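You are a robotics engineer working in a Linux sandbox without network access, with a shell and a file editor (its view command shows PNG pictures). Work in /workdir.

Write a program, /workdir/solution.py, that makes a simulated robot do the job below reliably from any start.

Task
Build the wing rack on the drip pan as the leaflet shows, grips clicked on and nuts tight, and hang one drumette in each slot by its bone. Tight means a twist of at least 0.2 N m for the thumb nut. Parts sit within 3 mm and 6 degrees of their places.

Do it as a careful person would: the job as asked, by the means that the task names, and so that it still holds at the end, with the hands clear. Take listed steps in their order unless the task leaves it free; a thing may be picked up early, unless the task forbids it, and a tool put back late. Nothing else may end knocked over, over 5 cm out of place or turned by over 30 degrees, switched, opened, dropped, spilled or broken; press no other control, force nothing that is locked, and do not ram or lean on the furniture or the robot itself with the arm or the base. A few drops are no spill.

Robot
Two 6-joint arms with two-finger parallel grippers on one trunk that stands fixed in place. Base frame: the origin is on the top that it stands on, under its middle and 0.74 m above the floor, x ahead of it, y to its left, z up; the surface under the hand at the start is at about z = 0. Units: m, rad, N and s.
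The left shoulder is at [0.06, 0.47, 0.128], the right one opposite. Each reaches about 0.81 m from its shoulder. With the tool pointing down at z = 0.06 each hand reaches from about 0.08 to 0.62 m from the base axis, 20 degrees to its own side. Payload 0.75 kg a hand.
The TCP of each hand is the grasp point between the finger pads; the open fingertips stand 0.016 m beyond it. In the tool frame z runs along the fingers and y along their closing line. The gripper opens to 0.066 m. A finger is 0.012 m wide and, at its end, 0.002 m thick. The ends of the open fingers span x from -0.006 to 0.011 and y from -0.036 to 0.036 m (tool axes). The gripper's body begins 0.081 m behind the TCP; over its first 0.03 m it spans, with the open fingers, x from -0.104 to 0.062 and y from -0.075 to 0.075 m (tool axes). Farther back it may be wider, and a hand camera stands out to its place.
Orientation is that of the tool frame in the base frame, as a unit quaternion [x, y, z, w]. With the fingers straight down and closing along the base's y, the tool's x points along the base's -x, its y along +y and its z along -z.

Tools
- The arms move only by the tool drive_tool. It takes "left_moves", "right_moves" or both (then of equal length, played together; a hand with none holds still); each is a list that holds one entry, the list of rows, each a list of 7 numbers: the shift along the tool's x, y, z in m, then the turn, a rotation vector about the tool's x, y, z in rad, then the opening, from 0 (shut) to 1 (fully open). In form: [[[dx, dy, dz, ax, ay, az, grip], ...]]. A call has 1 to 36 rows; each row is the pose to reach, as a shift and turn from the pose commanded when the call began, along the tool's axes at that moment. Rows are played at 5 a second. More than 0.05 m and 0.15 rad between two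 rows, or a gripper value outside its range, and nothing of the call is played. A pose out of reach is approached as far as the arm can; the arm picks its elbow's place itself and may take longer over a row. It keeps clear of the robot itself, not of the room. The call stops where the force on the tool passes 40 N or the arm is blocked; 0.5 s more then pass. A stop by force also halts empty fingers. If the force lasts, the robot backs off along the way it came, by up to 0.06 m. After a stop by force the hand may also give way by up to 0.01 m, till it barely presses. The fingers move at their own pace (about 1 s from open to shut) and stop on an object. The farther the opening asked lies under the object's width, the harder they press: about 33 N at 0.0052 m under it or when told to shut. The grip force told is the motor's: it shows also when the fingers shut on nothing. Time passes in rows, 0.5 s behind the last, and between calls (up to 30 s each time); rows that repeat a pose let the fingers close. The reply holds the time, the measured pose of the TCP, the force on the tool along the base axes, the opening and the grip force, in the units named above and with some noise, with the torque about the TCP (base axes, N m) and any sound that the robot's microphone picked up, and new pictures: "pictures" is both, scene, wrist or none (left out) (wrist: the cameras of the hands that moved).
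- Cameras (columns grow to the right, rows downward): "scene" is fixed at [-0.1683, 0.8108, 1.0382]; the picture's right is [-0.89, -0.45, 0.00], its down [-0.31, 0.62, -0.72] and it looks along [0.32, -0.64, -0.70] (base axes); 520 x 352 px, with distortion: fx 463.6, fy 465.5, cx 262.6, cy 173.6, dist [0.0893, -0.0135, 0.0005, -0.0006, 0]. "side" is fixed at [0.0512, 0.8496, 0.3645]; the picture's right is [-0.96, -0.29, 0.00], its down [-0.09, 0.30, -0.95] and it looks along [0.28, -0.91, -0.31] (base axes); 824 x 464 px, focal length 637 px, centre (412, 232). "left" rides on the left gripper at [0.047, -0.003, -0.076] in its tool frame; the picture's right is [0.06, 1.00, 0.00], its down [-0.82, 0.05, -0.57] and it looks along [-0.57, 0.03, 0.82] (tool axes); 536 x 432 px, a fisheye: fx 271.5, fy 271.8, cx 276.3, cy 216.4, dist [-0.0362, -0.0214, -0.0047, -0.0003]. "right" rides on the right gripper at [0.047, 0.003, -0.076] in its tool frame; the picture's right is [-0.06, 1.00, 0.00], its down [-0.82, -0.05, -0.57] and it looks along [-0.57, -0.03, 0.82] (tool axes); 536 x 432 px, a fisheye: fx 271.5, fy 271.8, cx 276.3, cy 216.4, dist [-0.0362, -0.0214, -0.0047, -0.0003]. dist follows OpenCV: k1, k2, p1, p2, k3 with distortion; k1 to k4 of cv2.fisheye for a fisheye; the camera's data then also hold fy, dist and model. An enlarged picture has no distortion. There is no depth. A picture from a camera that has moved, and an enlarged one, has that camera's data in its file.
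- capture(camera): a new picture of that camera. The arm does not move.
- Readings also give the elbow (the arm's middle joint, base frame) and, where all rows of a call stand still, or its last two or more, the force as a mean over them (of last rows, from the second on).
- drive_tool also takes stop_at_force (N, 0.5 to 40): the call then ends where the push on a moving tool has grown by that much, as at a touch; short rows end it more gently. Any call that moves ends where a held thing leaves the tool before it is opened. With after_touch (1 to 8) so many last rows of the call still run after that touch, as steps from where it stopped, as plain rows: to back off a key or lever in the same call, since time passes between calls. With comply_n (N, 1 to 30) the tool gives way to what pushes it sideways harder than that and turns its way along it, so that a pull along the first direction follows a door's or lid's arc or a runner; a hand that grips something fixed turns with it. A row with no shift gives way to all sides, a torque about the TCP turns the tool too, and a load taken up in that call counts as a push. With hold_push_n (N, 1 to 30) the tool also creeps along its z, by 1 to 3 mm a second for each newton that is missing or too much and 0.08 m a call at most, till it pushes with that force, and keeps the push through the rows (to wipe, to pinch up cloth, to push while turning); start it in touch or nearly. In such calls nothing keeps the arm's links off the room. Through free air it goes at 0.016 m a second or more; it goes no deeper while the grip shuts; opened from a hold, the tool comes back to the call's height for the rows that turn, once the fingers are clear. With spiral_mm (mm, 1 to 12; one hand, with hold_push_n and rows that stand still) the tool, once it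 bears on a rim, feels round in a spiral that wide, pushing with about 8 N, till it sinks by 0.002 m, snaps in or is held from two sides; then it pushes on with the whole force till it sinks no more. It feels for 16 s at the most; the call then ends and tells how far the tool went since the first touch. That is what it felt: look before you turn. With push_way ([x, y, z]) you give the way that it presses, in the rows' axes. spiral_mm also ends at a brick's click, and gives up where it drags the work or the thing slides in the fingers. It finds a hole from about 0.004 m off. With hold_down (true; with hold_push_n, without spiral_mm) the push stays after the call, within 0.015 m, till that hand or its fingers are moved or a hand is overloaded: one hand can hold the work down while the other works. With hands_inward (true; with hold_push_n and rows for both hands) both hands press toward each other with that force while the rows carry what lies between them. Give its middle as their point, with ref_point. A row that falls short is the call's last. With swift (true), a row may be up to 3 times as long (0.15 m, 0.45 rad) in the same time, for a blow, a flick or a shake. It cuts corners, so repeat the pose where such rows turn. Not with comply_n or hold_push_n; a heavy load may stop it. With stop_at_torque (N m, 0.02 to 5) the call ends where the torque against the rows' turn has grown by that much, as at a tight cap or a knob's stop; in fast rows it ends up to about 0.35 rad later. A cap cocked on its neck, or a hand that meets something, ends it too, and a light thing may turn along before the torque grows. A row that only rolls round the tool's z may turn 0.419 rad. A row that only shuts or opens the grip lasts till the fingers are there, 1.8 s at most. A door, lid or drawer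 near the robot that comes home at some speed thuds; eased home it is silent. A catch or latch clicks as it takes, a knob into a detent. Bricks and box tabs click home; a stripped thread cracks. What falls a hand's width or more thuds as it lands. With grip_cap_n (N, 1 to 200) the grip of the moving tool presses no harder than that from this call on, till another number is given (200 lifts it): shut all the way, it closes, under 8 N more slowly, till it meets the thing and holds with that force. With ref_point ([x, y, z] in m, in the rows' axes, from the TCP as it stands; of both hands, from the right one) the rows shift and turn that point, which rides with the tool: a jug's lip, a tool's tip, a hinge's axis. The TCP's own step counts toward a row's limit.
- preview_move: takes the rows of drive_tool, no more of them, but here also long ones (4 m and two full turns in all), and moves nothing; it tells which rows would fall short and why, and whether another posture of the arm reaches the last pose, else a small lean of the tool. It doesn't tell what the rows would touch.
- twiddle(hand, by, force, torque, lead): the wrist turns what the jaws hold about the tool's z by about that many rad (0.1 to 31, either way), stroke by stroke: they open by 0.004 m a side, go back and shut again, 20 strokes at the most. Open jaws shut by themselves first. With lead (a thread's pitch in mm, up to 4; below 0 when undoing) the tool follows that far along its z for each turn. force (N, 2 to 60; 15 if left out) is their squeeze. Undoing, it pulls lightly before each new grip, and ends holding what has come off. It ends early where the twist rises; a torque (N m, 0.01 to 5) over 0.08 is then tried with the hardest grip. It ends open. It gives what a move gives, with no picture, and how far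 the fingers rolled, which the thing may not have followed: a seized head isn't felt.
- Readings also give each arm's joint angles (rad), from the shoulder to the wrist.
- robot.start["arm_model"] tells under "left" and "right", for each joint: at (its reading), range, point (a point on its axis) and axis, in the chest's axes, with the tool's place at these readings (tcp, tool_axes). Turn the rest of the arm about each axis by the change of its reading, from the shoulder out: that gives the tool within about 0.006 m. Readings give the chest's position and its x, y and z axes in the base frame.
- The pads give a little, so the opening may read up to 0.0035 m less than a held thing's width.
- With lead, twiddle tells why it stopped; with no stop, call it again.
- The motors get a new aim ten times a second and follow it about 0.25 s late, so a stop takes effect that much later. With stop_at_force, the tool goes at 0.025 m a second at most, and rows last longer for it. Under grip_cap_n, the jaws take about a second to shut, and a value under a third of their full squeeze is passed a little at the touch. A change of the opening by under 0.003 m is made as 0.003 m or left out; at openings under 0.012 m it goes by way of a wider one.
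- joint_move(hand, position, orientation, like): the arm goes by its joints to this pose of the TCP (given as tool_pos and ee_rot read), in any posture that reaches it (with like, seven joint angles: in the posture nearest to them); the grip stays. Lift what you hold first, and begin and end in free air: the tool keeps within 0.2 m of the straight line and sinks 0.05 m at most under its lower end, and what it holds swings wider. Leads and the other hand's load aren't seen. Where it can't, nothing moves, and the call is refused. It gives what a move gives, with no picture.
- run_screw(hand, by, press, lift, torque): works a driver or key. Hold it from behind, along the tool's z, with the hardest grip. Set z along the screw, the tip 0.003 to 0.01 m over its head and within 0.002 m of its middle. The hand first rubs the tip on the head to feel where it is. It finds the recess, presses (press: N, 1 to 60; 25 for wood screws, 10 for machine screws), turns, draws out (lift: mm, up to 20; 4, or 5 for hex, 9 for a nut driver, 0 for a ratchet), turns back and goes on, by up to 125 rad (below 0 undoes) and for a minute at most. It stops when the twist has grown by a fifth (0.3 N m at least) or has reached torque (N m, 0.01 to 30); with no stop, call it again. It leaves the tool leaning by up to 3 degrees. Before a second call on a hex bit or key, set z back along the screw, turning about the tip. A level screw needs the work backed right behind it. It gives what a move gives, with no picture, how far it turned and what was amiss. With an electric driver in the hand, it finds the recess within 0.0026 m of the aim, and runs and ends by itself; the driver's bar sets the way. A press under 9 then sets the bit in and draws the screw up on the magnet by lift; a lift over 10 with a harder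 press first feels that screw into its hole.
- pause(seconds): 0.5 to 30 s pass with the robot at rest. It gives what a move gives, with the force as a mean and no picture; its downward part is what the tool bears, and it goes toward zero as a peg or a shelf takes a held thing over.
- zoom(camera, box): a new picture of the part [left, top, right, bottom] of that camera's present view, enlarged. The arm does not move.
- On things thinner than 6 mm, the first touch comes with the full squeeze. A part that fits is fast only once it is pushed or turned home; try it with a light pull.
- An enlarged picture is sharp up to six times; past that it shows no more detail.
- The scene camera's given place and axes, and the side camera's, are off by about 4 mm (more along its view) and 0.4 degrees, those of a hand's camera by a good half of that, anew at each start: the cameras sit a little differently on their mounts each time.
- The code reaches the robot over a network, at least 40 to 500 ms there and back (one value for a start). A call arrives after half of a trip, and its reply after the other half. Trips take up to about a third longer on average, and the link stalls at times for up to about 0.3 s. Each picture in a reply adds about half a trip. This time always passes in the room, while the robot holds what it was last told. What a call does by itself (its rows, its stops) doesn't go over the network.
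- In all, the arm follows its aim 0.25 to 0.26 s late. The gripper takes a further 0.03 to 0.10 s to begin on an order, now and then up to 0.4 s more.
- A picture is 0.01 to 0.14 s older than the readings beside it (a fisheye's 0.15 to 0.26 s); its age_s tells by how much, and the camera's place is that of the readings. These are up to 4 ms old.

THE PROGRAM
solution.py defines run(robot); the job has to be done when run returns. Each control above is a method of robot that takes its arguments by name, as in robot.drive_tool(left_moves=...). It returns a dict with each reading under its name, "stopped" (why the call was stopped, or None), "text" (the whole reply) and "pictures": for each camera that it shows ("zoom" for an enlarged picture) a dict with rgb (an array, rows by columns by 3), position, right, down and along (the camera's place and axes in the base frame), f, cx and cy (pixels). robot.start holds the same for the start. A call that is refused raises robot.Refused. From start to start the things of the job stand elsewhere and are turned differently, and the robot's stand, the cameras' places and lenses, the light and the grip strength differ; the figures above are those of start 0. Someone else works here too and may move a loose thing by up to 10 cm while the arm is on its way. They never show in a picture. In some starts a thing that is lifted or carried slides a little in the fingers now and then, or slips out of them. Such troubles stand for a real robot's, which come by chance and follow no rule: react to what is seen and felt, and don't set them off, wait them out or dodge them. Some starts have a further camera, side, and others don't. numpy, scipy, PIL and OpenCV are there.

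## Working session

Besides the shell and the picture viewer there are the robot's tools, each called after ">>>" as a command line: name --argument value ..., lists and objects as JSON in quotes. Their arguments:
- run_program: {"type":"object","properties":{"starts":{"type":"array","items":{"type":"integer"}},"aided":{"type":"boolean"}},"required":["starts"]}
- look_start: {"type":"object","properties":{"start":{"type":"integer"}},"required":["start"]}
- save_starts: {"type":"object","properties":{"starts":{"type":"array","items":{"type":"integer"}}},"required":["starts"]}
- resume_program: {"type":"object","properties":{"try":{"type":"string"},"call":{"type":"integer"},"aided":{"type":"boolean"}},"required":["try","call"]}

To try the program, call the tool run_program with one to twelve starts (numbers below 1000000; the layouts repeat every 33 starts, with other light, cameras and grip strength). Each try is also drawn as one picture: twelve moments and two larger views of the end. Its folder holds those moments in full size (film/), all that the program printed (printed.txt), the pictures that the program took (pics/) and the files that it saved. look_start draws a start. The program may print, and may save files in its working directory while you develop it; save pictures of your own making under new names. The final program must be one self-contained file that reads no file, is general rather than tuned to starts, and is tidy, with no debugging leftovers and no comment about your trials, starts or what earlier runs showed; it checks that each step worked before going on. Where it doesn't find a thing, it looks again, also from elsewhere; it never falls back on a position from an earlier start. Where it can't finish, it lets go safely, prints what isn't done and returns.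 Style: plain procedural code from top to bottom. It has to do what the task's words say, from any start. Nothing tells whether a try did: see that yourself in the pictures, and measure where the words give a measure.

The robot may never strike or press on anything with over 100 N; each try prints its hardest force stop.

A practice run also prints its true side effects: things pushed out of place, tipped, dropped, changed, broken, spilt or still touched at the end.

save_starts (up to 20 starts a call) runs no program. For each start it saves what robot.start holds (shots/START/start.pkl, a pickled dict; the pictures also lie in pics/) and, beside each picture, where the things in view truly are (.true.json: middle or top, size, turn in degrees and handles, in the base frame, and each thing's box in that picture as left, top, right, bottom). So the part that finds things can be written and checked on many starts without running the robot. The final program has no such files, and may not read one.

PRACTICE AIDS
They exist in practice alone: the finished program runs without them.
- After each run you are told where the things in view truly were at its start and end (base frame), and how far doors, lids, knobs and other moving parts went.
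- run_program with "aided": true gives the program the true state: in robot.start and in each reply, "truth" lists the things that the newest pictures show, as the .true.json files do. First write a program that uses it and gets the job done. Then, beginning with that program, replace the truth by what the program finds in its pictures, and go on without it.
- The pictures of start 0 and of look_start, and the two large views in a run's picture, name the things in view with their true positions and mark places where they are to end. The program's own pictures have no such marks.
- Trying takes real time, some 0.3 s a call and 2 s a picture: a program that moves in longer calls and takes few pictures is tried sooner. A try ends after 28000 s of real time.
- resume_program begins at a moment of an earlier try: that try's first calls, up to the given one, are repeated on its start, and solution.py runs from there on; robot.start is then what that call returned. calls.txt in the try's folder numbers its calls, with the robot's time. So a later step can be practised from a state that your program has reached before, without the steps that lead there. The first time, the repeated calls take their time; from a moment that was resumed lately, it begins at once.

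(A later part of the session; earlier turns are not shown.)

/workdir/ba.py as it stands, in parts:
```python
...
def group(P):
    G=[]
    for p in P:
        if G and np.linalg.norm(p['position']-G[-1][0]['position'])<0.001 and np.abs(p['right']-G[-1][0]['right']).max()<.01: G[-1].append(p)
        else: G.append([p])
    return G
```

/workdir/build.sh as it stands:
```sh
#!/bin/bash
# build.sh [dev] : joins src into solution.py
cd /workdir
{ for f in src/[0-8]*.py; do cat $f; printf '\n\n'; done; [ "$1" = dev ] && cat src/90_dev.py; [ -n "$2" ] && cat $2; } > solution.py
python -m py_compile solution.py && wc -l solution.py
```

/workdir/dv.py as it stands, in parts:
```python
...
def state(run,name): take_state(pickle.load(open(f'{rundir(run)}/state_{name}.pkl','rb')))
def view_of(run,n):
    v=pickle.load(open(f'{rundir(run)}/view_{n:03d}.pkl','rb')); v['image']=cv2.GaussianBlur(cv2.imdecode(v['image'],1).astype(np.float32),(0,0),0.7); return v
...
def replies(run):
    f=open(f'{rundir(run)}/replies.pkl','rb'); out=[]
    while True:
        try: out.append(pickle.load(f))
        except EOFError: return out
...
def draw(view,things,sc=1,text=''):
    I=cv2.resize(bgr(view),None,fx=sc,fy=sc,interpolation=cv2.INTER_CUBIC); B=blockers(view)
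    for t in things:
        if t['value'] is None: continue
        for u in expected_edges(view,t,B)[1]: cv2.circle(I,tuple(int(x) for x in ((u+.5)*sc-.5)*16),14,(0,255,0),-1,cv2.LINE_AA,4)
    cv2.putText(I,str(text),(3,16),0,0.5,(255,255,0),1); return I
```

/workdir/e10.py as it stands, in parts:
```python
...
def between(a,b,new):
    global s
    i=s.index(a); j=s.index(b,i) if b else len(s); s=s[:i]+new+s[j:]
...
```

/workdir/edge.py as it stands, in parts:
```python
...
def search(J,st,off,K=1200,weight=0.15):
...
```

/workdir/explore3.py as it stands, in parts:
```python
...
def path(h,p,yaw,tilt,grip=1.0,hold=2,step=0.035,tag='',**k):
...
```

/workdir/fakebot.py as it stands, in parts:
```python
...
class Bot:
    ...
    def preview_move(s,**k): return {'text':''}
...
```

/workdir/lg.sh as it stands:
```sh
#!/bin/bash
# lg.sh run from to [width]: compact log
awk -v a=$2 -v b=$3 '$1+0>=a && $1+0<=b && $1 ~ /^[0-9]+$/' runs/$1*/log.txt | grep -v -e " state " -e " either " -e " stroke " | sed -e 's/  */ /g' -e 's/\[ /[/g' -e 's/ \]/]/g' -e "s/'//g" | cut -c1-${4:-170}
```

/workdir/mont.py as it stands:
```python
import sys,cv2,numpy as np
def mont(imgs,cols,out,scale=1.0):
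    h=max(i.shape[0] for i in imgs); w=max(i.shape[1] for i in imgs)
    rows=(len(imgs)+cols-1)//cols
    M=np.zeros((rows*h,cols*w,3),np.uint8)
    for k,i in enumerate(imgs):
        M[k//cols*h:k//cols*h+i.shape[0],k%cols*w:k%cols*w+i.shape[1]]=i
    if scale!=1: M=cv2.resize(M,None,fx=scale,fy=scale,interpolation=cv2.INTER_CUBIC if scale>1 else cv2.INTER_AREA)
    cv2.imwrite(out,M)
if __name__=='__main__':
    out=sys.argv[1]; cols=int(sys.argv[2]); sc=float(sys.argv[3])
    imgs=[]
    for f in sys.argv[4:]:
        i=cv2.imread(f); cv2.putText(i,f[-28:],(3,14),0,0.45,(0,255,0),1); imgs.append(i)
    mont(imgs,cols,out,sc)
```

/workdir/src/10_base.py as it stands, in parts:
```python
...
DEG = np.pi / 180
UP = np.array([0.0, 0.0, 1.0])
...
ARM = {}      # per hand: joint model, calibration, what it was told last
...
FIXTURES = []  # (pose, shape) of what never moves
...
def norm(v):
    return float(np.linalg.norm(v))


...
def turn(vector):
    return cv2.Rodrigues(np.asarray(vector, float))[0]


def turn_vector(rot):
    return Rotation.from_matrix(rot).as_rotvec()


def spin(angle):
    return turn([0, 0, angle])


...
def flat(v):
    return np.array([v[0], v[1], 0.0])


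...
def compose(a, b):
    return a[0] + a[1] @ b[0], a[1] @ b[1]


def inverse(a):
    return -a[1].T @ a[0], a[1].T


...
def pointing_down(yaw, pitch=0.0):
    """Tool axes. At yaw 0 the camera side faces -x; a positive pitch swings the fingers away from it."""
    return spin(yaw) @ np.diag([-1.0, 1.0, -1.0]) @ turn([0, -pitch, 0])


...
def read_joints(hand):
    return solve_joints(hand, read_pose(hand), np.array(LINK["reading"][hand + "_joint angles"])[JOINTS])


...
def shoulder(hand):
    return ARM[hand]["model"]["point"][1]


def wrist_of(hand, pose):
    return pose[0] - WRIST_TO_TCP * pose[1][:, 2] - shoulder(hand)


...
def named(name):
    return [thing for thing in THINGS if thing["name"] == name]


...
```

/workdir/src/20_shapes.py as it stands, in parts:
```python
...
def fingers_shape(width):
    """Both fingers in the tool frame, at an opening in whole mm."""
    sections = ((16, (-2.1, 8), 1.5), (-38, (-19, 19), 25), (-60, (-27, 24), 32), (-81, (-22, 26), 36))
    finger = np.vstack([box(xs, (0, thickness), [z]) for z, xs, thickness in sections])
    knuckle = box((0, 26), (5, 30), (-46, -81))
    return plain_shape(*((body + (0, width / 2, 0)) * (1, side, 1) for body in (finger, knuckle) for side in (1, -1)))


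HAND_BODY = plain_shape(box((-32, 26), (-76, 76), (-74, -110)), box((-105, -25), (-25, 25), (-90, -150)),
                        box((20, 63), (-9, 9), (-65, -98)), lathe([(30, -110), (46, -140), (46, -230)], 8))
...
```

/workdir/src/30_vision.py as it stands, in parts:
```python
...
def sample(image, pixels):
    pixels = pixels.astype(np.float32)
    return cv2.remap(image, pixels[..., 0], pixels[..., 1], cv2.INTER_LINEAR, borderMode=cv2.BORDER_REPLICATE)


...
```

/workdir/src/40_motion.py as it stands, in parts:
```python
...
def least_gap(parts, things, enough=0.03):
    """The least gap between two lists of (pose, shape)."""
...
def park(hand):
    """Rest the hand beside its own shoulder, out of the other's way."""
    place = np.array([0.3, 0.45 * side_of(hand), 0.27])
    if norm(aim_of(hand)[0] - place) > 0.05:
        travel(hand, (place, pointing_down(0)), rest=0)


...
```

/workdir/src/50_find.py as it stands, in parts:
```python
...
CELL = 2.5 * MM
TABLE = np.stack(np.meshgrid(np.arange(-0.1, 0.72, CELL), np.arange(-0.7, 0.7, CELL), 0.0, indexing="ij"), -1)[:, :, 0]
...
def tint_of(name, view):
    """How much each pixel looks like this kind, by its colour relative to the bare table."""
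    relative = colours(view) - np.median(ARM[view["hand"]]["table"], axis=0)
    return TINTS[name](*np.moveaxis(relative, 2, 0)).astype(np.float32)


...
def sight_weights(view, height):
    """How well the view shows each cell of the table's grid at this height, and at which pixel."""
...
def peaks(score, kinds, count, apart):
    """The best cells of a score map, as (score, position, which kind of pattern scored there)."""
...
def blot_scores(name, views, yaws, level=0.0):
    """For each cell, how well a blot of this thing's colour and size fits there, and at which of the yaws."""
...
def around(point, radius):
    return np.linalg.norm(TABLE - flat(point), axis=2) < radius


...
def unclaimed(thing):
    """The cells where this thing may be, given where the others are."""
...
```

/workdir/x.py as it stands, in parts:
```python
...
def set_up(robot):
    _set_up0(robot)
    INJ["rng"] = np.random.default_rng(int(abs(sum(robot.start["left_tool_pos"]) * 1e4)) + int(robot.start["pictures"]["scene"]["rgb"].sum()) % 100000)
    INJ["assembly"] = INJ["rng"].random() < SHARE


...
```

```bash
cd /workdir; grep -h "missing" runs/039_start193/log.txt | cut -c1-260; grep -c "would meet\|at its end" runs/03[0-9]*/log.txt | grep -v ":0"; cat > t90.py <<'E'
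from dv import *
import re
for run in sorted(os.listdir('runs')):
    if not os.path.exists(f'runs/{run}/replies.pkl'): continue
    if run[:3] not in ('037','038','039'): continue
    hit=[r for r in replies(run) if 'would meet' in r[3]['text'] or 'at its end' in r[3]['text']]
    for n,c,a,rep,arms in hit[:3]:
        t=[l for l in rep['text'].split('\n') if 'would meet' in l or 'at its end' in l][0]
        hand='left' if t.startswith('left') else 'right'
        print(run,n,hand,rep[hand+'_tool_pos'],rep[hand+'_joint angles'],re.findall(r'\((row.*)\)',t)[0][:110])
state('039_start193','end')
print(ARM['right']['model']['range'], ARM['left']['model']['range'])
print(ARM['right']['model']['point'], ARM['right']['model']['axis'],ARM['right']['model']['at'])
E
python t90.py
```

```text
  62  124.9 leaflet missing 0 [(array([545. ,  58.4,   0.7]), 0)]
  62  124.9 grip missing 0 [(array([ 337.2, -106.2,    5.4]), 2), (array([ 365.3, -189.3,    6.7]), 46)]
  62  124.9 drumette missing 0 [(array([ 226.6, -314.8,    4.2]), -5), (array([ 354.8, -282.9,    4.2]), 2), (array([ 290.8, -299.4,    4.7]), 0), (array([ 369.9, -343.2,    3.6]), 2), (array([376.3, 387.1,   5.5]), -1), (array([ 241. , -374.6,    4.1]), 2), (
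  62  124.9 plate missing 0 [(array([338.8, 262.4,  20.1]), -2)]
  62  124.9 post missing 0 [(array([ 413.2, -135.8,    8.1]), -1), (array([ 501.6, -135.2,    7.8]), -1)]
  62  124.9 nut missing 1 [(array([499. , -81.4,   5.6]), 0), (array([ -64.5, -427. ,   13.9]), -5)]
  62  124.9 cup missing 0 [(array([157.9, 106.8,   0.1]), 0)]
runs/030_start0/log.txt:1
runs/031_start36/log.txt:9
runs/031_start38/log.txt:11
runs/031_start39/log.txt:8
runs/037_start148/log.txt:4
runs/038_start176/log.txt:2
runs/039_start174/log.txt:3
runs/039_start185/log.txt:4
runs/039_start186/log.txt:3
runs/039_start187/log.txt:11
runs/039_start188/log.txt:9
runs/039_start190/log.txt:2
runs/039_start192/log.txt:1
runs/039_start193/log.txt:9
037_start148 160 right [0.1456, -0.3374, 0.0605] [0.71, -0.291, 0.0, 2.527, 0.241, 1.204, -2.524] row 3: the arm would meet the robot's body; short by 0.007 m and 0.0 rad
037_start148 161 right [0.1455, -0.3375, 0.0604] [0.71, -0.291, 0.0, 2.529, 0.241, 1.204, -2.524] row 1: the arm would meet the robot's body; short by 0.008 m and 0.017 rad
037_start148 162 right [0.1454, -0.3375, 0.0604] [0.71, -0.291, 0.0, 2.529, 0.241, 1.204, -2.524] row 1: the arm would meet the robot's body; short by 0.003 m and 0.017 rad
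038_start176 235 right [0.073, -0.0506, 0.1764] [1.682, 0.155, 0.0, 1.58, -0.309, 1.344, -0.468] row 7: the arm would meet the robot's body; short by 0.012 m and 0.175 rad
038_start176 264 right [0.1086, -0.0995, 0.4183] [1.421, 0.244, 0.0, 0.548, 0.045, 2.199, -0.206] row 15: joint 5 at its end (1 is at the shoulder); short by 0.004 m and 0.0 rad
039_start174 481 left [0.1348, 0.0789, 0.3677] [1.395, 0.33, 0.0, 0.62, -0.03, 2.189, 0.405] row 8: joint 5 at its end (1 is at the shoulder); short by 0.009 m and 0.017 rad
039_start174 498 right [0.1271, -0.0802, 0.3716] [1.382, 0.319, 0.0, 0.62, 0.044, 2.189, 0.417] row 8: joint 5 at its end (1 is at the shoulder); short by 0.006 m and 0.017 rad
039_start174 579 right [0.1178, -0.1037, 0.3859] [1.396, 0.234, 0.0, 0.696, 0.042, 2.199, 0.435] row 10: joint 5 at its end (1 is at the shoulder); short by 0.004 m and 0.0 rad
039_start185 776 right [0.1404, -0.0933, 0.3665] [1.381, 0.286, 0.0, 0.695, -0.047, 2.19, 0.337] row 8: joint 5 at its end (1 is at the shoulder); short by 0.013 m and 0.017 rad
039_start185 917 left [0.1171, 0.1002, 0.3827] [1.438, 0.243, 0.0, 0.695, -0.045, 2.192, 0.339] row 8: joint 5 at its end (1 is at the shoulder); short by 0.013 m and 0.017 rad
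039_start185 1031 right [0.1274, -0.1136, 0.3794] [1.403, 0.206, 0.0, 0.764, -0.045, 2.192, 0.36] row 9: joint 5 at its end (1 is at the shoulder); short by 0.007 m and 0.017 rad
039_start186 249 right [0.1304, -0.1275, 0.3879] [1.358, 0.157, 0.0, 0.801, 0.023, 2.192, 0.278] row 8: joint 5 at its end (1 is at the shoulder); short by 0.008 m and 0.017 rad
039_start186 299 left [0.1201, 0.1023, 0.3827] [1.424, 0.237, 0.0, 0.703, -0.035, 2.192, 0.291] row 9: joint 5 at its end (1 is at the shoulder); short by 0.013 m and 0.017 rad
039_start186 316 right [0.1355, -0.0875, 0.3655] [1.363, 0.297, 0.0, 0.682, 0.03, 2.182, 0.291] row 8: joint 5 at its end (1 is at the shoulder); short by 0.012 m and 0.017 rad
039_start187 145 right [0.2137, -0.4556, 0.0522] [0.14, -0.524, 0.0, 2.681, -0.044, 0.972, 0.672] row 5: the arm would meet the robot's body; short by 0.005 m and 0.0 rad
039_start187 146 right [0.2135, -0.4556, 0.0521] [0.14, -0.524, 0.0, 2.681, -0.044, 0.972, 0.672] row 2: the arm would meet the robot's body; short by 0.003 m and 0.017 rad
039_start187 147 right [0.2134, -0.4556, 0.052] [0.141, -0.524, 0.0, 2.681, -0.044, 0.972, 0.672] row 1: the arm would meet the robot's body; short by 0.004 m and 0.017 rad
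039_start188 200 right [0.1771, -0.5718, 0.0823] [-0.653, -0.567, 0.0, 2.592, -0.054, 1.138, -0.73] row 24: the arm would meet the robot's body; short by 0.003 m and 0.0 rad
039_start188 202 right [0.1768, -0.5717, 0.0802] [-0.653, -0.562, 0.0, 2.595, -0.054, 1.131, -0.73] row 1: the arm would meet the robot's body; short by 0.007 m and 0.0 rad
039_start188 203 right [0.1767, -0.5716, 0.08] [-0.653, -0.562, 0.0, 2.597, -0.054, 1.131, -0.73] row 1: the arm would meet the robot's body; short by 0.012 m and 0.017 rad
039_start190 347 left [0.1226, 0.0803, 0.3766] [1.388, 0.319, 0.0, 0.6, 0.059, 2.194, 0.332] row 9: joint 5 at its end (1 is at the shoulder); short by 0.006 m and 0.017 rad
039_start190 407 right [0.1257, -0.0754, 0.3715] [1.403, 0.339, 0.0, 0.59, 0.009, 2.192, 0.365] row 9: joint 5 at its end (1 is at the shoulder); short by 0.005 m and 0.0 rad
039_start192 714 left [0.1227, 0.0781, 0.3763] [1.412, 0.325, 0.0, 0.592, 0.003, 2.192, 0.36] row 9: joint 5 at its end (1 is at the shoulder); short by 0.006 m and 0.017 rad
039_start193 362 right [-0.0782, -0.4077, 0.1137] [2.421, -0.332, 0.0, 2.386, 0.225, 1.506, -2.843] row 34: the arm would meet the robot's body; short by 0.009 m and 0.0 rad
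039_start193 363 right [-0.0783, -0.4077, 0.1135] [2.421, -0.332, 0.0, 2.386, 0.225, 1.506, -2.843] row 1: the arm would meet the robot's body; short by 0.004 m and 0.0 rad
039_start193 365 right [-0.0933, -0.4508, 0.1482] [3.06, -0.408, 0.0, 2.286, -0.031, 1.606, 1.593] row 31: joint 1 at its end (1 is at the shoulder); short by 0.004 m and 0.14 rad
[[-3.05 -1.82  0.03 -3.05 -1.83 -3.05]
 [ 3.05  1.22  3.11  3.05  2.2   3.05]] [[-3.05 -1.82  0.03 -3.05 -1.83 -3.05]
 [ 3.05  1.22  3.11  3.05  2.2   3.05]]
[[ 0.06 -0.47  0.08]
 [ 0.06 -0.47  0.13]
 [ 0.17 -0.37  0.4 ]
 [ 0.31 -0.23  0.4 ]
 [ 0.38 -0.17  0.41]
 [ 0.38 -0.17  0.3 ]] [[ 0.    0.    1.  ]
 [-0.69  0.73  0.  ]
 [-0.69  0.73  0.  ]
 [ 0.73  0.69  0.04]
 [-0.69  0.73  0.  ]
 [-0.02 -0.01 -1.  ]] [0.76 0.3  1.24 0.   1.63 0.75]
```

```bash
cd /workdir; ls runs/039_start193 | grep -v -e "^fit_" -e "^args_" -e "^state_" -e "^view_"; ls shots | tr '\n' ' '; ./lg.sh 039_start193 0 62 200 | grep -i "nut"; cat t81.py
```

```text
calls.txt
film
film.png
log.txt
pics
printed.txt
replies.pkl
solution.py
0 1 10 11 12 13 14 15 16 17 18 19 2 20 21 22 23 24 25 26 27 28 29 3 30 31 32 4 5 6 7 8 9  62 124.9 fit 017_47 nut 0.67 d[-1. -1.4 0.6] r[-0.6 -0.6 0.] 
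 62 124.9 fit 017_48 nut 0.31 d[0. 0. 0.] r[0. 0. 0.] REJECTED
 62 124.9 fit 003_49 nut 0.30 d[0. 0. 0.] r[0. 0. 0.] REJECTED
 62 124.9 fit 017_50 nut 0.24 d[0. 0. 0.] r[0. 0. 0.] REJECTED
 62 124.9 sighting nut 0.51 0.38 162 [-64.5 -427. 13.9] lean [-22.2 74.2 0.]
 62 124.9 sighting nut 0.42 0.34 145 [-61.9 440.1 10.7] lean [-54.4 -5.9 0.]
 62 124.9 sighting nut 0.40 0.32 107 [13.7 -55.4 -0.7] lean [19.5 -12.2 0.]
 62 124.9 nut missing 1 [(array([499. , -81.4, 5.6]), 0), (array([-64.5, -427. , 13.9]), -5)]
from dv import *
def ortho(v,pose,z,hx,hy,sc=3):
    g=np.stack(np.meshgrid(np.arange(-hx,hx,1/sc),np.arange(hy,-hy,-1/sc)),-1)*MM
    P=np.concatenate([g,np.zeros(g.shape[:2]+(1,))],-1)@pose[1].T+flat(pose[0])+z*MM*UP
    I=np.ascontiguousarray(sample(v['image'],project(v,P))[...,::-1]).clip(0,255).astype(np.uint8)
    for x in range(-hx//20*20,hx,20):
        for y in range(-hy//20*20,hy,20): cv2.circle(I,(int((x+hx)*sc),int((hy-y)*sc)),3 if x==0 or y==0 else 1,(0,255,0),-1)
    return I
if __name__=='__main__':
    run='038_start177'
    fit_case(run,'135_151')
    rest=FIXTURES[4][0]; print(len(FIXTURES),rest[0])
    rest=(rest[0],spin(bearing(rest[1][:,0])))
    mont([ortho(view_of(run,n),rest,z,180,80,2) for n in (132,134,135) for z in (8,20)],2,'v/a.png')
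```

```bash
cd /workdir; ls shots/28 shots/28/pics; python - <<'E'
import json,glob
for L in range(33):
    T={}
    for f in glob.glob(f'shots/{L}/pics/*.true.json')+glob.glob(f'shots/{L}/*.true.json'):
        d=json.load(open(f))
        items=d if isinstance(d,list) else d.get('things',d)
        for it in items:
            T[it['name']]=it
    if L==28: print({k:v for k,v in T.items() if 'nut' in k})
    out=[]
    for k,v in T.items():
        if any(w in k for w in ('nut','cup','grip')) :
            p=v.get('middle') or v.get('top')
            out.append(f"{k[:12]}({p[0]*1000:.0f},{p[1]*1000:.0f})")
    print(L,' '.join(sorted(out)))
E
```

```text
shots/28:
pics
start.pkl

shots/28/pics:
000_left.json
000_left.png
000_left.true.json
000_right.json
000_right.png
000_right.true.json
000_scene.json
000_scene.png
000_scene.true.json
000_side.json
000_side.png
000_side.true.jsonTraceback (most recent call last):
  File "<stdin>", line 14, in <module>
TypeError: 'NoneType' object is not subscriptable
```

```bash
cd /workdir; python - <<'E'
import json,glob
for L in range(33):
    T={}
    for f in glob.glob(f'shots/{L}/pics/*.true.json'):
        d=json.load(open(f))
        items=d if isinstance(d,list) else d.get('things',d)
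        for it in items:
            T[it['name']]=it
    if L==28: print({k:v for k,v in T.items() if 'nut' in k})
    out=[]
    for k,v in T.items():
        if any(w in k for w in ('nut','cup','grip')) :
            p=[x for kk,x in v.items() if isinstance(x,list) and len(x)==3][0]
            out.append(f"{k.split()[-2][:1] if len(k.split())>1 else ''}{k.split()[-1][:4]}({p[0]*1000:.0f},{p[1]*1000:.0f})")
    print(L,' '.join(sorted(out)))
E
```

```text
0 scup(94,-151)
1 scup(161,-364)
2 scup(182,-161)
3 scup(1,-153)
4 scup(355,-467)
5 scup(108,36)
6 scup(94,-205)
7 scup(130,-154)
8 scup(136,-46)
9 scup(42,-122)
10 scup(132,86)
11 scup(206,-237)
12 scup(158,-21)
13 scup(116,25)
14 scup(126,81)
15 scup(401,-442)
16 scup(146,-338)
17 scup(276,-536)
18 scup(555,-347)
19 scup(106,20)
20 scup(499,-380)
21 scup(336,-435)
22 scup(209,-450)
23 scup(177,-571)
24 scup(590,-366)
25 scup(159,-185)
26 scup(128,-6)
27 scup(396,-470)
{}
28 scup(160,109)
29 scup(-18,-248)
30 scup(470,-518)
31 scup(492,-327)
32 scup(65,-158)
```

```bash
cd /workdir; cat > t91.py <<'E'
from dv import *
run='039_start193'
state(run,'finding_the_parts')
mont([draw(view_of(run,n),named('nut'),1,n) for n in (9,10,11,12,13,14)],3,'v/a.png')
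E
python t91.py
```

```text
(no output)
```

View /workdir/v/a.png

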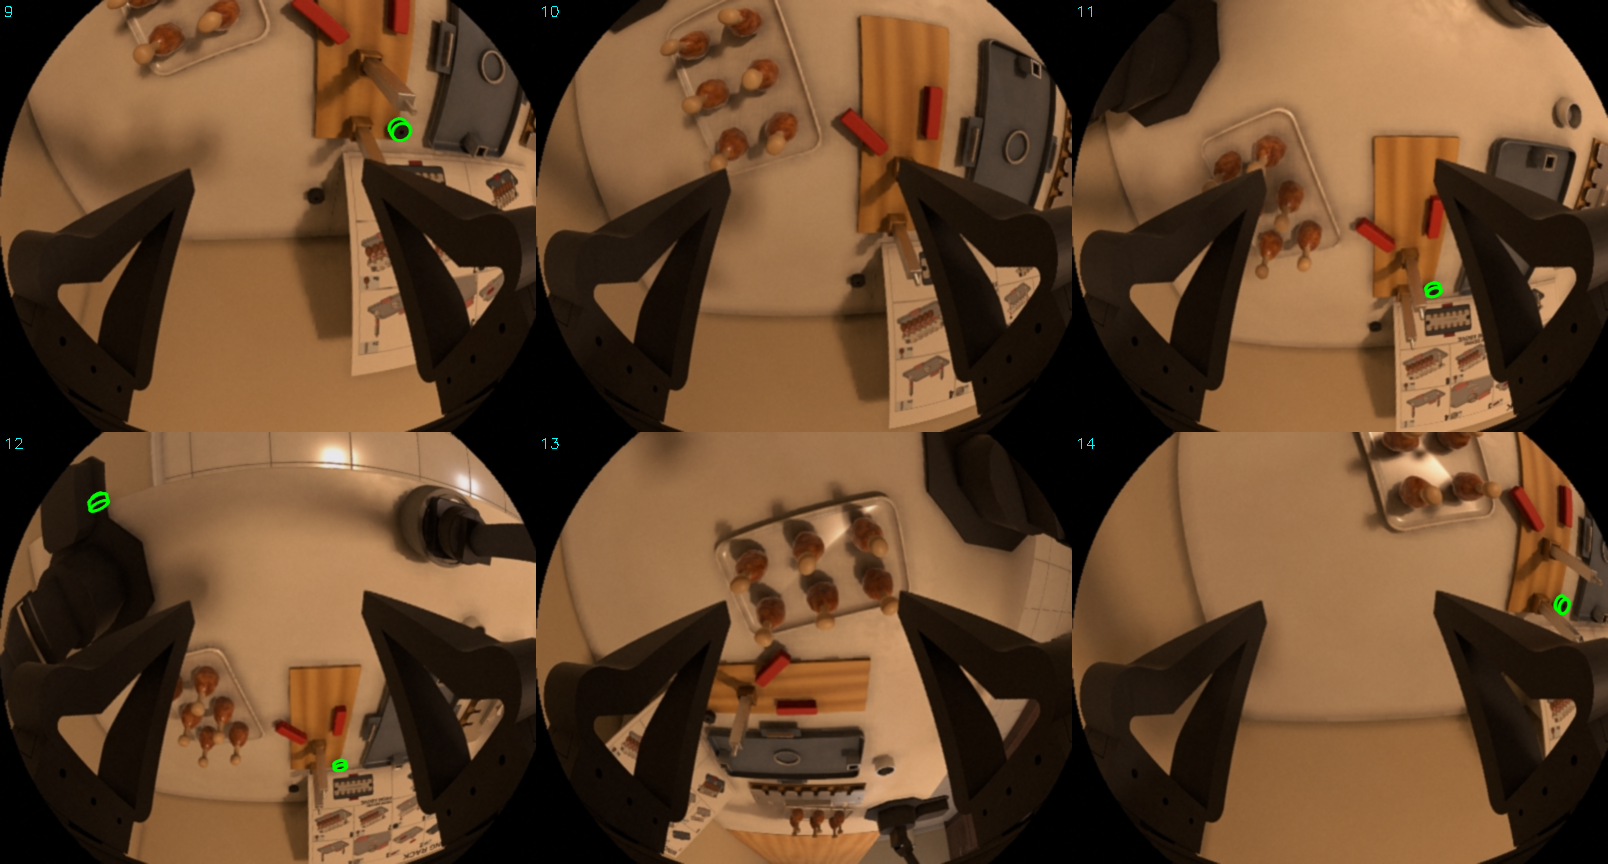

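```bash
cd /workdir; cat > t91.py <<'E'
from dv import *
run='039_start193'
state(run,'finding_the_parts')
views=[view_of(run,n) for n in range(1,29)]
nut=named('nut')[1]; nut['value']=None
sc,_=blot_scores('nut',views,[0])
free=unclaimed(nut)
for s,p,_ in peaks(sc,_,6,0.026):
    ij=tuple(((p-TABLE[0,0])[:2]/CELL).round().astype(int)); print(s,p*1000,free[ij])
print(named('leaflet')[0]['value'])
I=(sc.clip(0,1)*255).astype(np.uint8); I=np.dstack([I,I,np.maximum(I,(~free)*80).astype(np.uint8)])
v=view_of(run,9)
mont([cv2.resize(I[::-1,::-1],None,fx=1.3,fy=1.3),draw(v,named('leaflet'))],2,'v/a.png')
E
python t91.py
```

```text
0.70036405 [500. -80.   0.] False
0.51198274 [ -57.5 -422.5    0. ] True
0.50726223 [250.  50.   0.] False
0.47223723 [515.  132.5   0. ] False
0.457456 [ -85.  -422.5    0. ] False
0.42342487 [-65.  452.5   0. ] True
(array([0.55, 0.06, 0.  ]), array([[ 1.  , -0.01,  0.01],
       [ 0.01,  1.  ,  0.  ],
       [-0.01, -0.  ,  1.  ]]))
```

View /workdir/v/a.png

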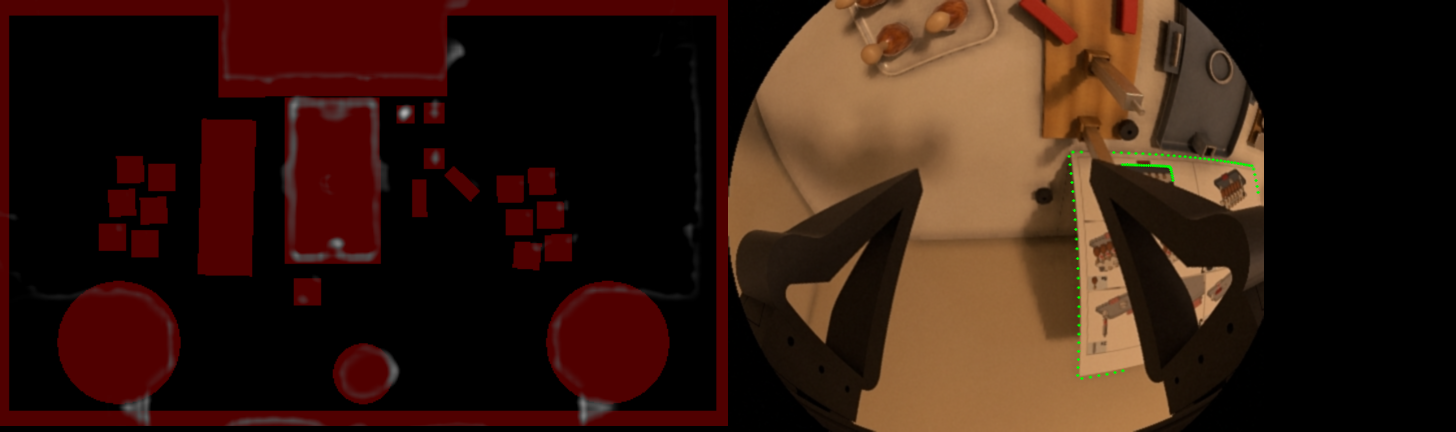

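```bash
cd /workdir; cat > probe.py <<'E'
import re
def run(robot):
    set_up(robot)
    hand="right"; out=[]
    park(hand)
    first=True
    for bear in (0.3,2.0):
      for z in (0.012,0.04,0.08,0.13,0.2):
        for lean in (-30,-15,0,20):
            for rl in range(-150,181,30):
                if bear>1 and (lean or rl%90): continue
                rot=spin(bear)@turn([0,-lean*DEG,0])@pointing_down(rl*DEG*0.97 if abs(rl)<170 else 165*DEG)
                rs=np.arange(0.34,0.03,-0.01)
                here=ARM[hand]["command"]
                poses=[(flat(shoulder(hand))+spin(bear)@[r,0,z],rot) for r in rs]
                mid=between(hand,here,(poses[0][0]+0.05*UP,rot),0.3)
                mid=mid[len(mid)//3::max(1,len(mid)//3)][:3]
                poses=mid+poses
                steps=[compose(inverse(here),p) for p in poses]
                rows=[[*s.tolist(),*turn_vector(t).tolist(),1.0] for s,t in steps]
                try: rep=robot.preview_move(right_moves=[rows])
                except robot.Refused as e: print(e); continue
                if first: print({k:v for k,v in rep.items() if k!='pictures'}); first=False
                out.append((bear,z,lean,rl,len(mid),rs,rep["text"]))
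    pickle.dump(out,open("probe.pkl","wb"))
E
./build.sh dev probe.py
```

```text
2535 solution.py
```

>>> run_program --starts '[0]'

```text
start 0: the program ran to its end; ended at 36 s after 262 calls; force stops 0; side effects: none; picture: runs/040_start0/film.png
truly, at the start (base frame, m): drip pan middle [0.373, -0.04, 0.019], turned -90.0 degrees; steam cup middle [0.094, -0.151, 0.014], turned -116.0 degrees; rack post middle [0.416, -0.235, 0.07], turned -93.0 degrees; rack post middle [0.504, -0.24, 0.07], turned -93.0 degrees; slotted rack plate middle [0.321, 0.145, 0.03], turned -90.0 degrees; glazed drumette middle [0.192, 0.358, 0.047], turned 104.0 degrees; glazed drumette middle [0.207, 0.298, 0.047], turned 171.0 degrees; glazed drumette middle [0.256, 0.374, 0.047], turned -122.0 degrees; glazed drumette middle [0.272, 0.314, 0.047], turned -55.0 degrees; glazed drumette middle [0.321, 0.391, 0.047], turned 12.0 degrees; glazed drumette middle [0.336, 0.331, 0.047], turned 79.0 degrees; glazed drumette middle [0.285, -0.425, 0.047], turned 144.0 degrees; glazed drumette middle [0.309, -0.482, 0.047], turned -149.0 degrees; glazed drumette middle [0.346, -0.4, 0.047], turned -82.0 degrees; glazed drumette middle [0.371, -0.456, 0.047], turned -15.0 degrees; glazed drumette middle [0.407, -0.373, 0.047], turned 52.0 degrees
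truly, at the end (base frame, m): drip pan middle [0.373, -0.04, 0.019], turned -90.0 degrees; steam cup middle [0.094, -0.151, 0.014], turned -116.0 degrees; rack post middle [0.416, -0.235, 0.07], turned -93.0 degrees; rack post middle [0.504, -0.24, 0.07], turned -93.0 degrees; slotted rack plate middle [0.321, 0.145, 0.03], turned -90.0 degrees; glazed drumette middle [0.192, 0.358, 0.047], turned 104.0 degrees; glazed drumette middle [0.207, 0.298, 0.047], turned 171.0 degrees; glazed drumette middle [0.256, 0.374, 0.047], turned -122.0 degrees; glazed drumette middle [0.272, 0.314, 0.047], turned -55.0 degrees; glazed drumette middle [0.321, 0.391, 0.047], turned 12.0 degrees; glazed drumette middle [0.336, 0.331, 0.047], turned 79.0 degrees; glazed drumette middle [0.285, -0.425, 0.047], turned 144.0 degrees; glazed drumette middle [0.309, -0.482, 0.047], turned -149.0 degrees; glazed drumette middle [0.346, -0.4, 0.047], turned -82.0 degrees; glazed drumette middle [0.371, -0.456, 0.047], turned -15.0 degrees; glazed drumette middle [0.407, -0.373, 0.047], turned 52.0 degrees
{'stopped': None, 'text': "right hand would fall short: row 25, 26, 27, 28, 29, 30, 31, 32, 33, 34, 35 (row 25: the arm would meet the robot's body; short by 0.009 m and 0.0 rad; no clear posture reaches the last pose from here)", 'right hand would fall short': "row 25, 26, 27, 28, 29, 30, 31, 32, 33, 34, 35 (row 25: the arm would meet the robot's body; short by 0.009 m and 0.0 rad; no clear posture reaches the last pose from here)"}
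```

```bash
cd /workdir; ./build.sh dev; cat > t92.py <<'E'
from dv import *
import re
state('039_start188','finding_the_parts')
D=pickle.load(open('runs/040_start0/probe.pkl','rb'))
tab={}
base=FIXTURES[2]
for bear,z,lean,rl,nm,rs,text in D:
    m=re.search(r"fall short: row ([\d, ]+) \(row (\d+): ([^;]*); short by ([\d.]+)",text)
    if not m: tab.setdefault((bear,z,lean),[]).append('   none   '); continue
    k=int(m.group(2))-1-nm
    if k<0: tab.setdefault((bear,z,lean),[]).append('  early   '); continue
    r=rs[k]+min(float(m.group(4)),0.01)
    rot=spin(bear)@turn([0,-lean*DEG,0])@pointing_down(rl*DEG*0.97 if abs(rl)<170 else 165*DEG)
    pose=(flat(shoulder('right'))+spin(bear)@[r,0,z],rot)
    g=least_gap([(pose,HAND_BODY),(pose,fingers_shape(66))],[base],0.1)
    w=norm(wrist_of('right',pose)[:2])
    tab.setdefault((bear,z,lean),[]).append('%3.0f%s%3.0f w%3.0f'%(r*1000,'b' if 'body' in m.group(3) else 'j',g*1000,w*1000))
for k,v in tab.items(): print('%.1f %5.3f %3d'%k,'|'.join(v))
E
python t92.py
```

```text
2510 solution.py
0.3 0.012 -30 139b  6 w239|150b  8 w250|150b  6 w250|147b  5 w247|128b -5 w228|118b -1 w218|140b  5 w240|150b  7 w250|150b  6 w250|147b  6 w247|129b -2 w229|349j100 w449
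0.3 0.012 -15 154b 12 w206|166b 19 w218|164b 16 w216|160b 14 w212|140b  5 w192|126b -4 w178|150b 15 w202|166b 18 w218|160b 14 w212|160b 16 w212|144b  4 w196|344j100 w396
0.3 0.012   0 169b -4 w169|180b 10 w180|178b 12 w178|178b 13 w178|155b  5 w155|150b -3 w150|165b 16 w165|180b 12 w180|176b 12 w176|179b  9 w179|158b-13 w158|343j100 w343
0.3 0.012  20 238b 18 w170|220b 17 w152|220b 21 w152|204b  7 w136|196b 14 w128|200b 17 w132|190b 13 w122|216b 14 w148|220b 22 w152|215b 13 w147|240b 23 w172|343j 93 w275
0.3 0.040 -30 140b 11 w240|154b 18 w254|155b 17 w255|150b 14 w250|136b  7 w236|130b  9 w230|146b 15 w246|155b 18 w255|155b 18 w255|147b 12 w247|130b  4 w230|348j100 w448
0.3 0.040 -15 150b 15 w202|164b 24 w216|160b 17 w212|156b 16 w208|137b  8 w189|126b  4 w178|145b 13 w197|164b 19 w216|160b 18 w212|160b 20 w212|140b  8 w192|344j100 w396
0.3 0.040   0 165b  1 w165|178b 16 w178|175b 16 w175|174b 17 w174|150b  8 w150|136b -9 w136|160b 16 w160|178b 15 w178|174b 16 w174|176b 14 w176|155b -8 w155|344j100 w344
0.3 0.040  20 185b-15 w117|208b 14 w140|210b 20 w142|194b  5 w126|170b  2 w102|156b-16 w 88|179b 10 w111|195b  4 w127|210b 21 w142|204b 10 w136|180b-20 w112|343j100 w275
0.3 0.080 -30 140b 22 w240|150b 23 w250|150b 22 w250|149b 24 w249|136b 14 w236|130b 18 w230|146b 24 w246|154b 26 w254|154b 28 w254|146b 23 w246|130b 13 w230|347j100 w447
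0.3 0.080 -15 140b 22 w192|154b 23 w206|155b 23 w207|150b 23 w202|134b 13 w186|127b 12 w179|145b 23 w197|155b 22 w207|155b 26 w207|147b 19 w199|130b 13 w182|344j100 w396
0.3 0.080   0 146b -0 w146|158b  8 w158|160b 13 w160|150b  5 w150|134b  6 w134|126b -7 w126|146b 14 w146|158b  8 w158|159b 13 w159|150b  0 w150|135b -0 w135|344j100 w344
0.3 0.080  20 158b-24 w 90|174b -8 w106|170b -6 w102|166b-10 w 98|144b -9 w 76|128b-31 w 60|150b -4 w 82|174b -3 w106|170b -6 w102|169b-12 w101|150b-27 w 82|342j100 w274
0.3 0.130 -30  58b-33 w158| 65b-39 w165| 67b-37 w167| 69b-38 w169| 70b-25 w170| 60b-21 w160| 59b-35 w159| 66b-38 w166| 69b-37 w169| 70b-36 w170| 69b-24 w169|346j100 w446
0.3 0.130 -15  74b-20 w126| 76b-32 w128| 75b-37 w127| 78b-32 w130| 70b-26 w122| 60b-19 w112| 74b-22 w126| 79b-32 w131| 76b-35 w128| 78b-31 w130| 70b-23 w122|343j100 w395
0.3 0.130   0  79b-18 w 79| 90b-26 w 90| 94b-22 w 94| 90b-25 w 90| 80b-17 w 80| 60b-17 w 60| 80b-16 w 80| 90b-25 w 90| 90b-26 w 90| 88b-27 w 88| 76b-19 w 76|343j100 w343
0.3 0.130  20  79b-26 w 11| 94b-34 w 26| 95b-30 w 27| 90b-36 w 22| 80b-23 w 12| 59b-20 w  9| 80b-23 w 12| 95b-31 w 27| 94b-32 w 26| 94b-33 w 26| 85b-24 w 17|343j100 w275
0.3 0.200 -30    none   |   none   |   none   |   none   |   none   |   none   |   none   |   none   |   none   |   none   |   none   |345j100 w445
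0.3 0.200 -15    none   |   none   |   none   |   none   |   none   |   none   |   none   |   none   |   none   |   none   |   none   |343j100 w395
0.3 0.200   0    none   |   none   |   none   |   none   |   none   |   none   |   none   |   none   |   none   |   none   |   none   |343j100 w343
0.3 0.200  20    none   |   none   |   none   |   none   |   none   |   none   |   none   |   none   |   none   |   none   |   none   |342j100 w274
2.0 0.012   0 190b 19 w190|170b 13 w170|  early   |  early   
2.0 0.040   0 175b 15 w175|130b-16 w130|  early   |  early   
2.0 0.080   0 160b 13 w160|120b-14 w120|  early   |  early   
2.0 0.130   0  95b-20 w 95| 60b-18 w 60|  early   |  early   
2.0 0.200   0    none   |   none   |  early   |  early   
```

```bash
cd /workdir; cat > t92.py <<'E'
from dv import *
import re
from scipy.optimize import minimize
state('039_start188','finding_the_parts')
D=pickle.load(open('runs/040_start0/probe.pkl','rb'))
cases=[]
for bear,z,lean,rl,nm,rs,text in D:
    m=re.search(r"fall short: row ([\d, ]+) \(row (\d+): ([^;]*); short by ([\d.]+)",text)
    if not m or 'body' not in m.group(3) or bear>1: continue
    k=int(m.group(2))-1-nm
    if k<0: continue
    r=rs[k]+min(float(m.group(4)),0.01)
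    rot=spin(bear)@turn([0,-lean*DEG,0])@pointing_down(rl*DEG*0.97 if abs(rl)<170 else 165*DEG)
    pose=(spin(bear)@[r,0,z],rot)
    if norm(pose[0][:2]-0.2*rot[:2,2])<0.125: continue
    P=HAND_BODY['bulk']@rot.T+pose[0]
    cases.append((np.hypot(P[:,0],P[:,1]),P[:,2],(z,lean,rl,r)))
print(len(cases),len(HAND_BODY['bulk']))
Z=np.array([0.0,0.06,0.1,0.14,0.17,0.2,0.23])
def gaps(R): return np.array([(r-np.interp(z,Z,R)).min() for r,z,_ in cases])
def cost(R):
    g=gaps(R); return (np.where(g>0,30*g,-g)).sum()+5*np.clip(np.diff(R),0,1).sum()
R=np.array([.13,.11,.09,.09,.08,.05,0])
for _ in range(3): R=minimize(cost,R,method='Powell').x
print(R*1000); g=gaps(R); print(np.percentile(g*1000,[0,10,50,90,100]))
for R in ([.13,.112,.095,.09,.085,.06,0],):
    g=gaps(np.array(R)); print(np.percentile(g*1000,[0,10,50,90,100]))
E
python t92.py
cat > t91.py <<'E'
from dv import *
run='039_start193'
state(run,'finding_the_parts')
views=[view_of(run,n) for n in range(1,29)]
nut=named('nut')[1]; nut['value']=None
sc,_=blot_scores('nut',views,[0])
for s,p,_ in peaks(np.where(around(np.array([.62,-.18,0]),.06),sc,-1),_,2,0.026): print(s,p*1000)
p=peaks(np.where(around(np.array([.62,-.18,0]),.06),sc,-1),sc,2,0.026)[0][1]
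out=[]
for v in views:
    w,pix=sight_weights(v,0.014); ij=tuple(((p-TABLE[0,0])[:2]/CELL).round().astype(int))
    s=np.s_[ij[0]-20:ij[0]+20,ij[1]-20:ij[1]+20]
    if w[s].max()>0.05:
        a=sample(v['image'],pix[s])[...,::-1].astype(np.uint8); t=(sample(tint_of('nut',v),pix[s])*255).astype(np.uint8); ww=(w[s].clip(0,1)*255).astype(np.uint8)
        out.append(cv2.resize(np.vstack([a,np.dstack([t]*3),np.dstack([ww]*3)]),None,fx=4,fy=4)); print(v['n'],w[ij])
mont(out,10,'v/a.png')
E
python t91.py
```

```text
134 383
[  144.02   124.21   123.11   123.81   145.53    82.49 -4187.36]
[-93.69 -56.56 -25.52  -3.21   5.5 ]
[-33.16 -11.61   8.99  35.34  50.52]
0.36083686 [ 620. -185.    0.]
0.2438917 [ 602.5 -165.     0. ]
1 0.08968539
6 0.0
8 0.0
9 0.16757876
10 0.11478014
11 0.035946067
15 0.0
```

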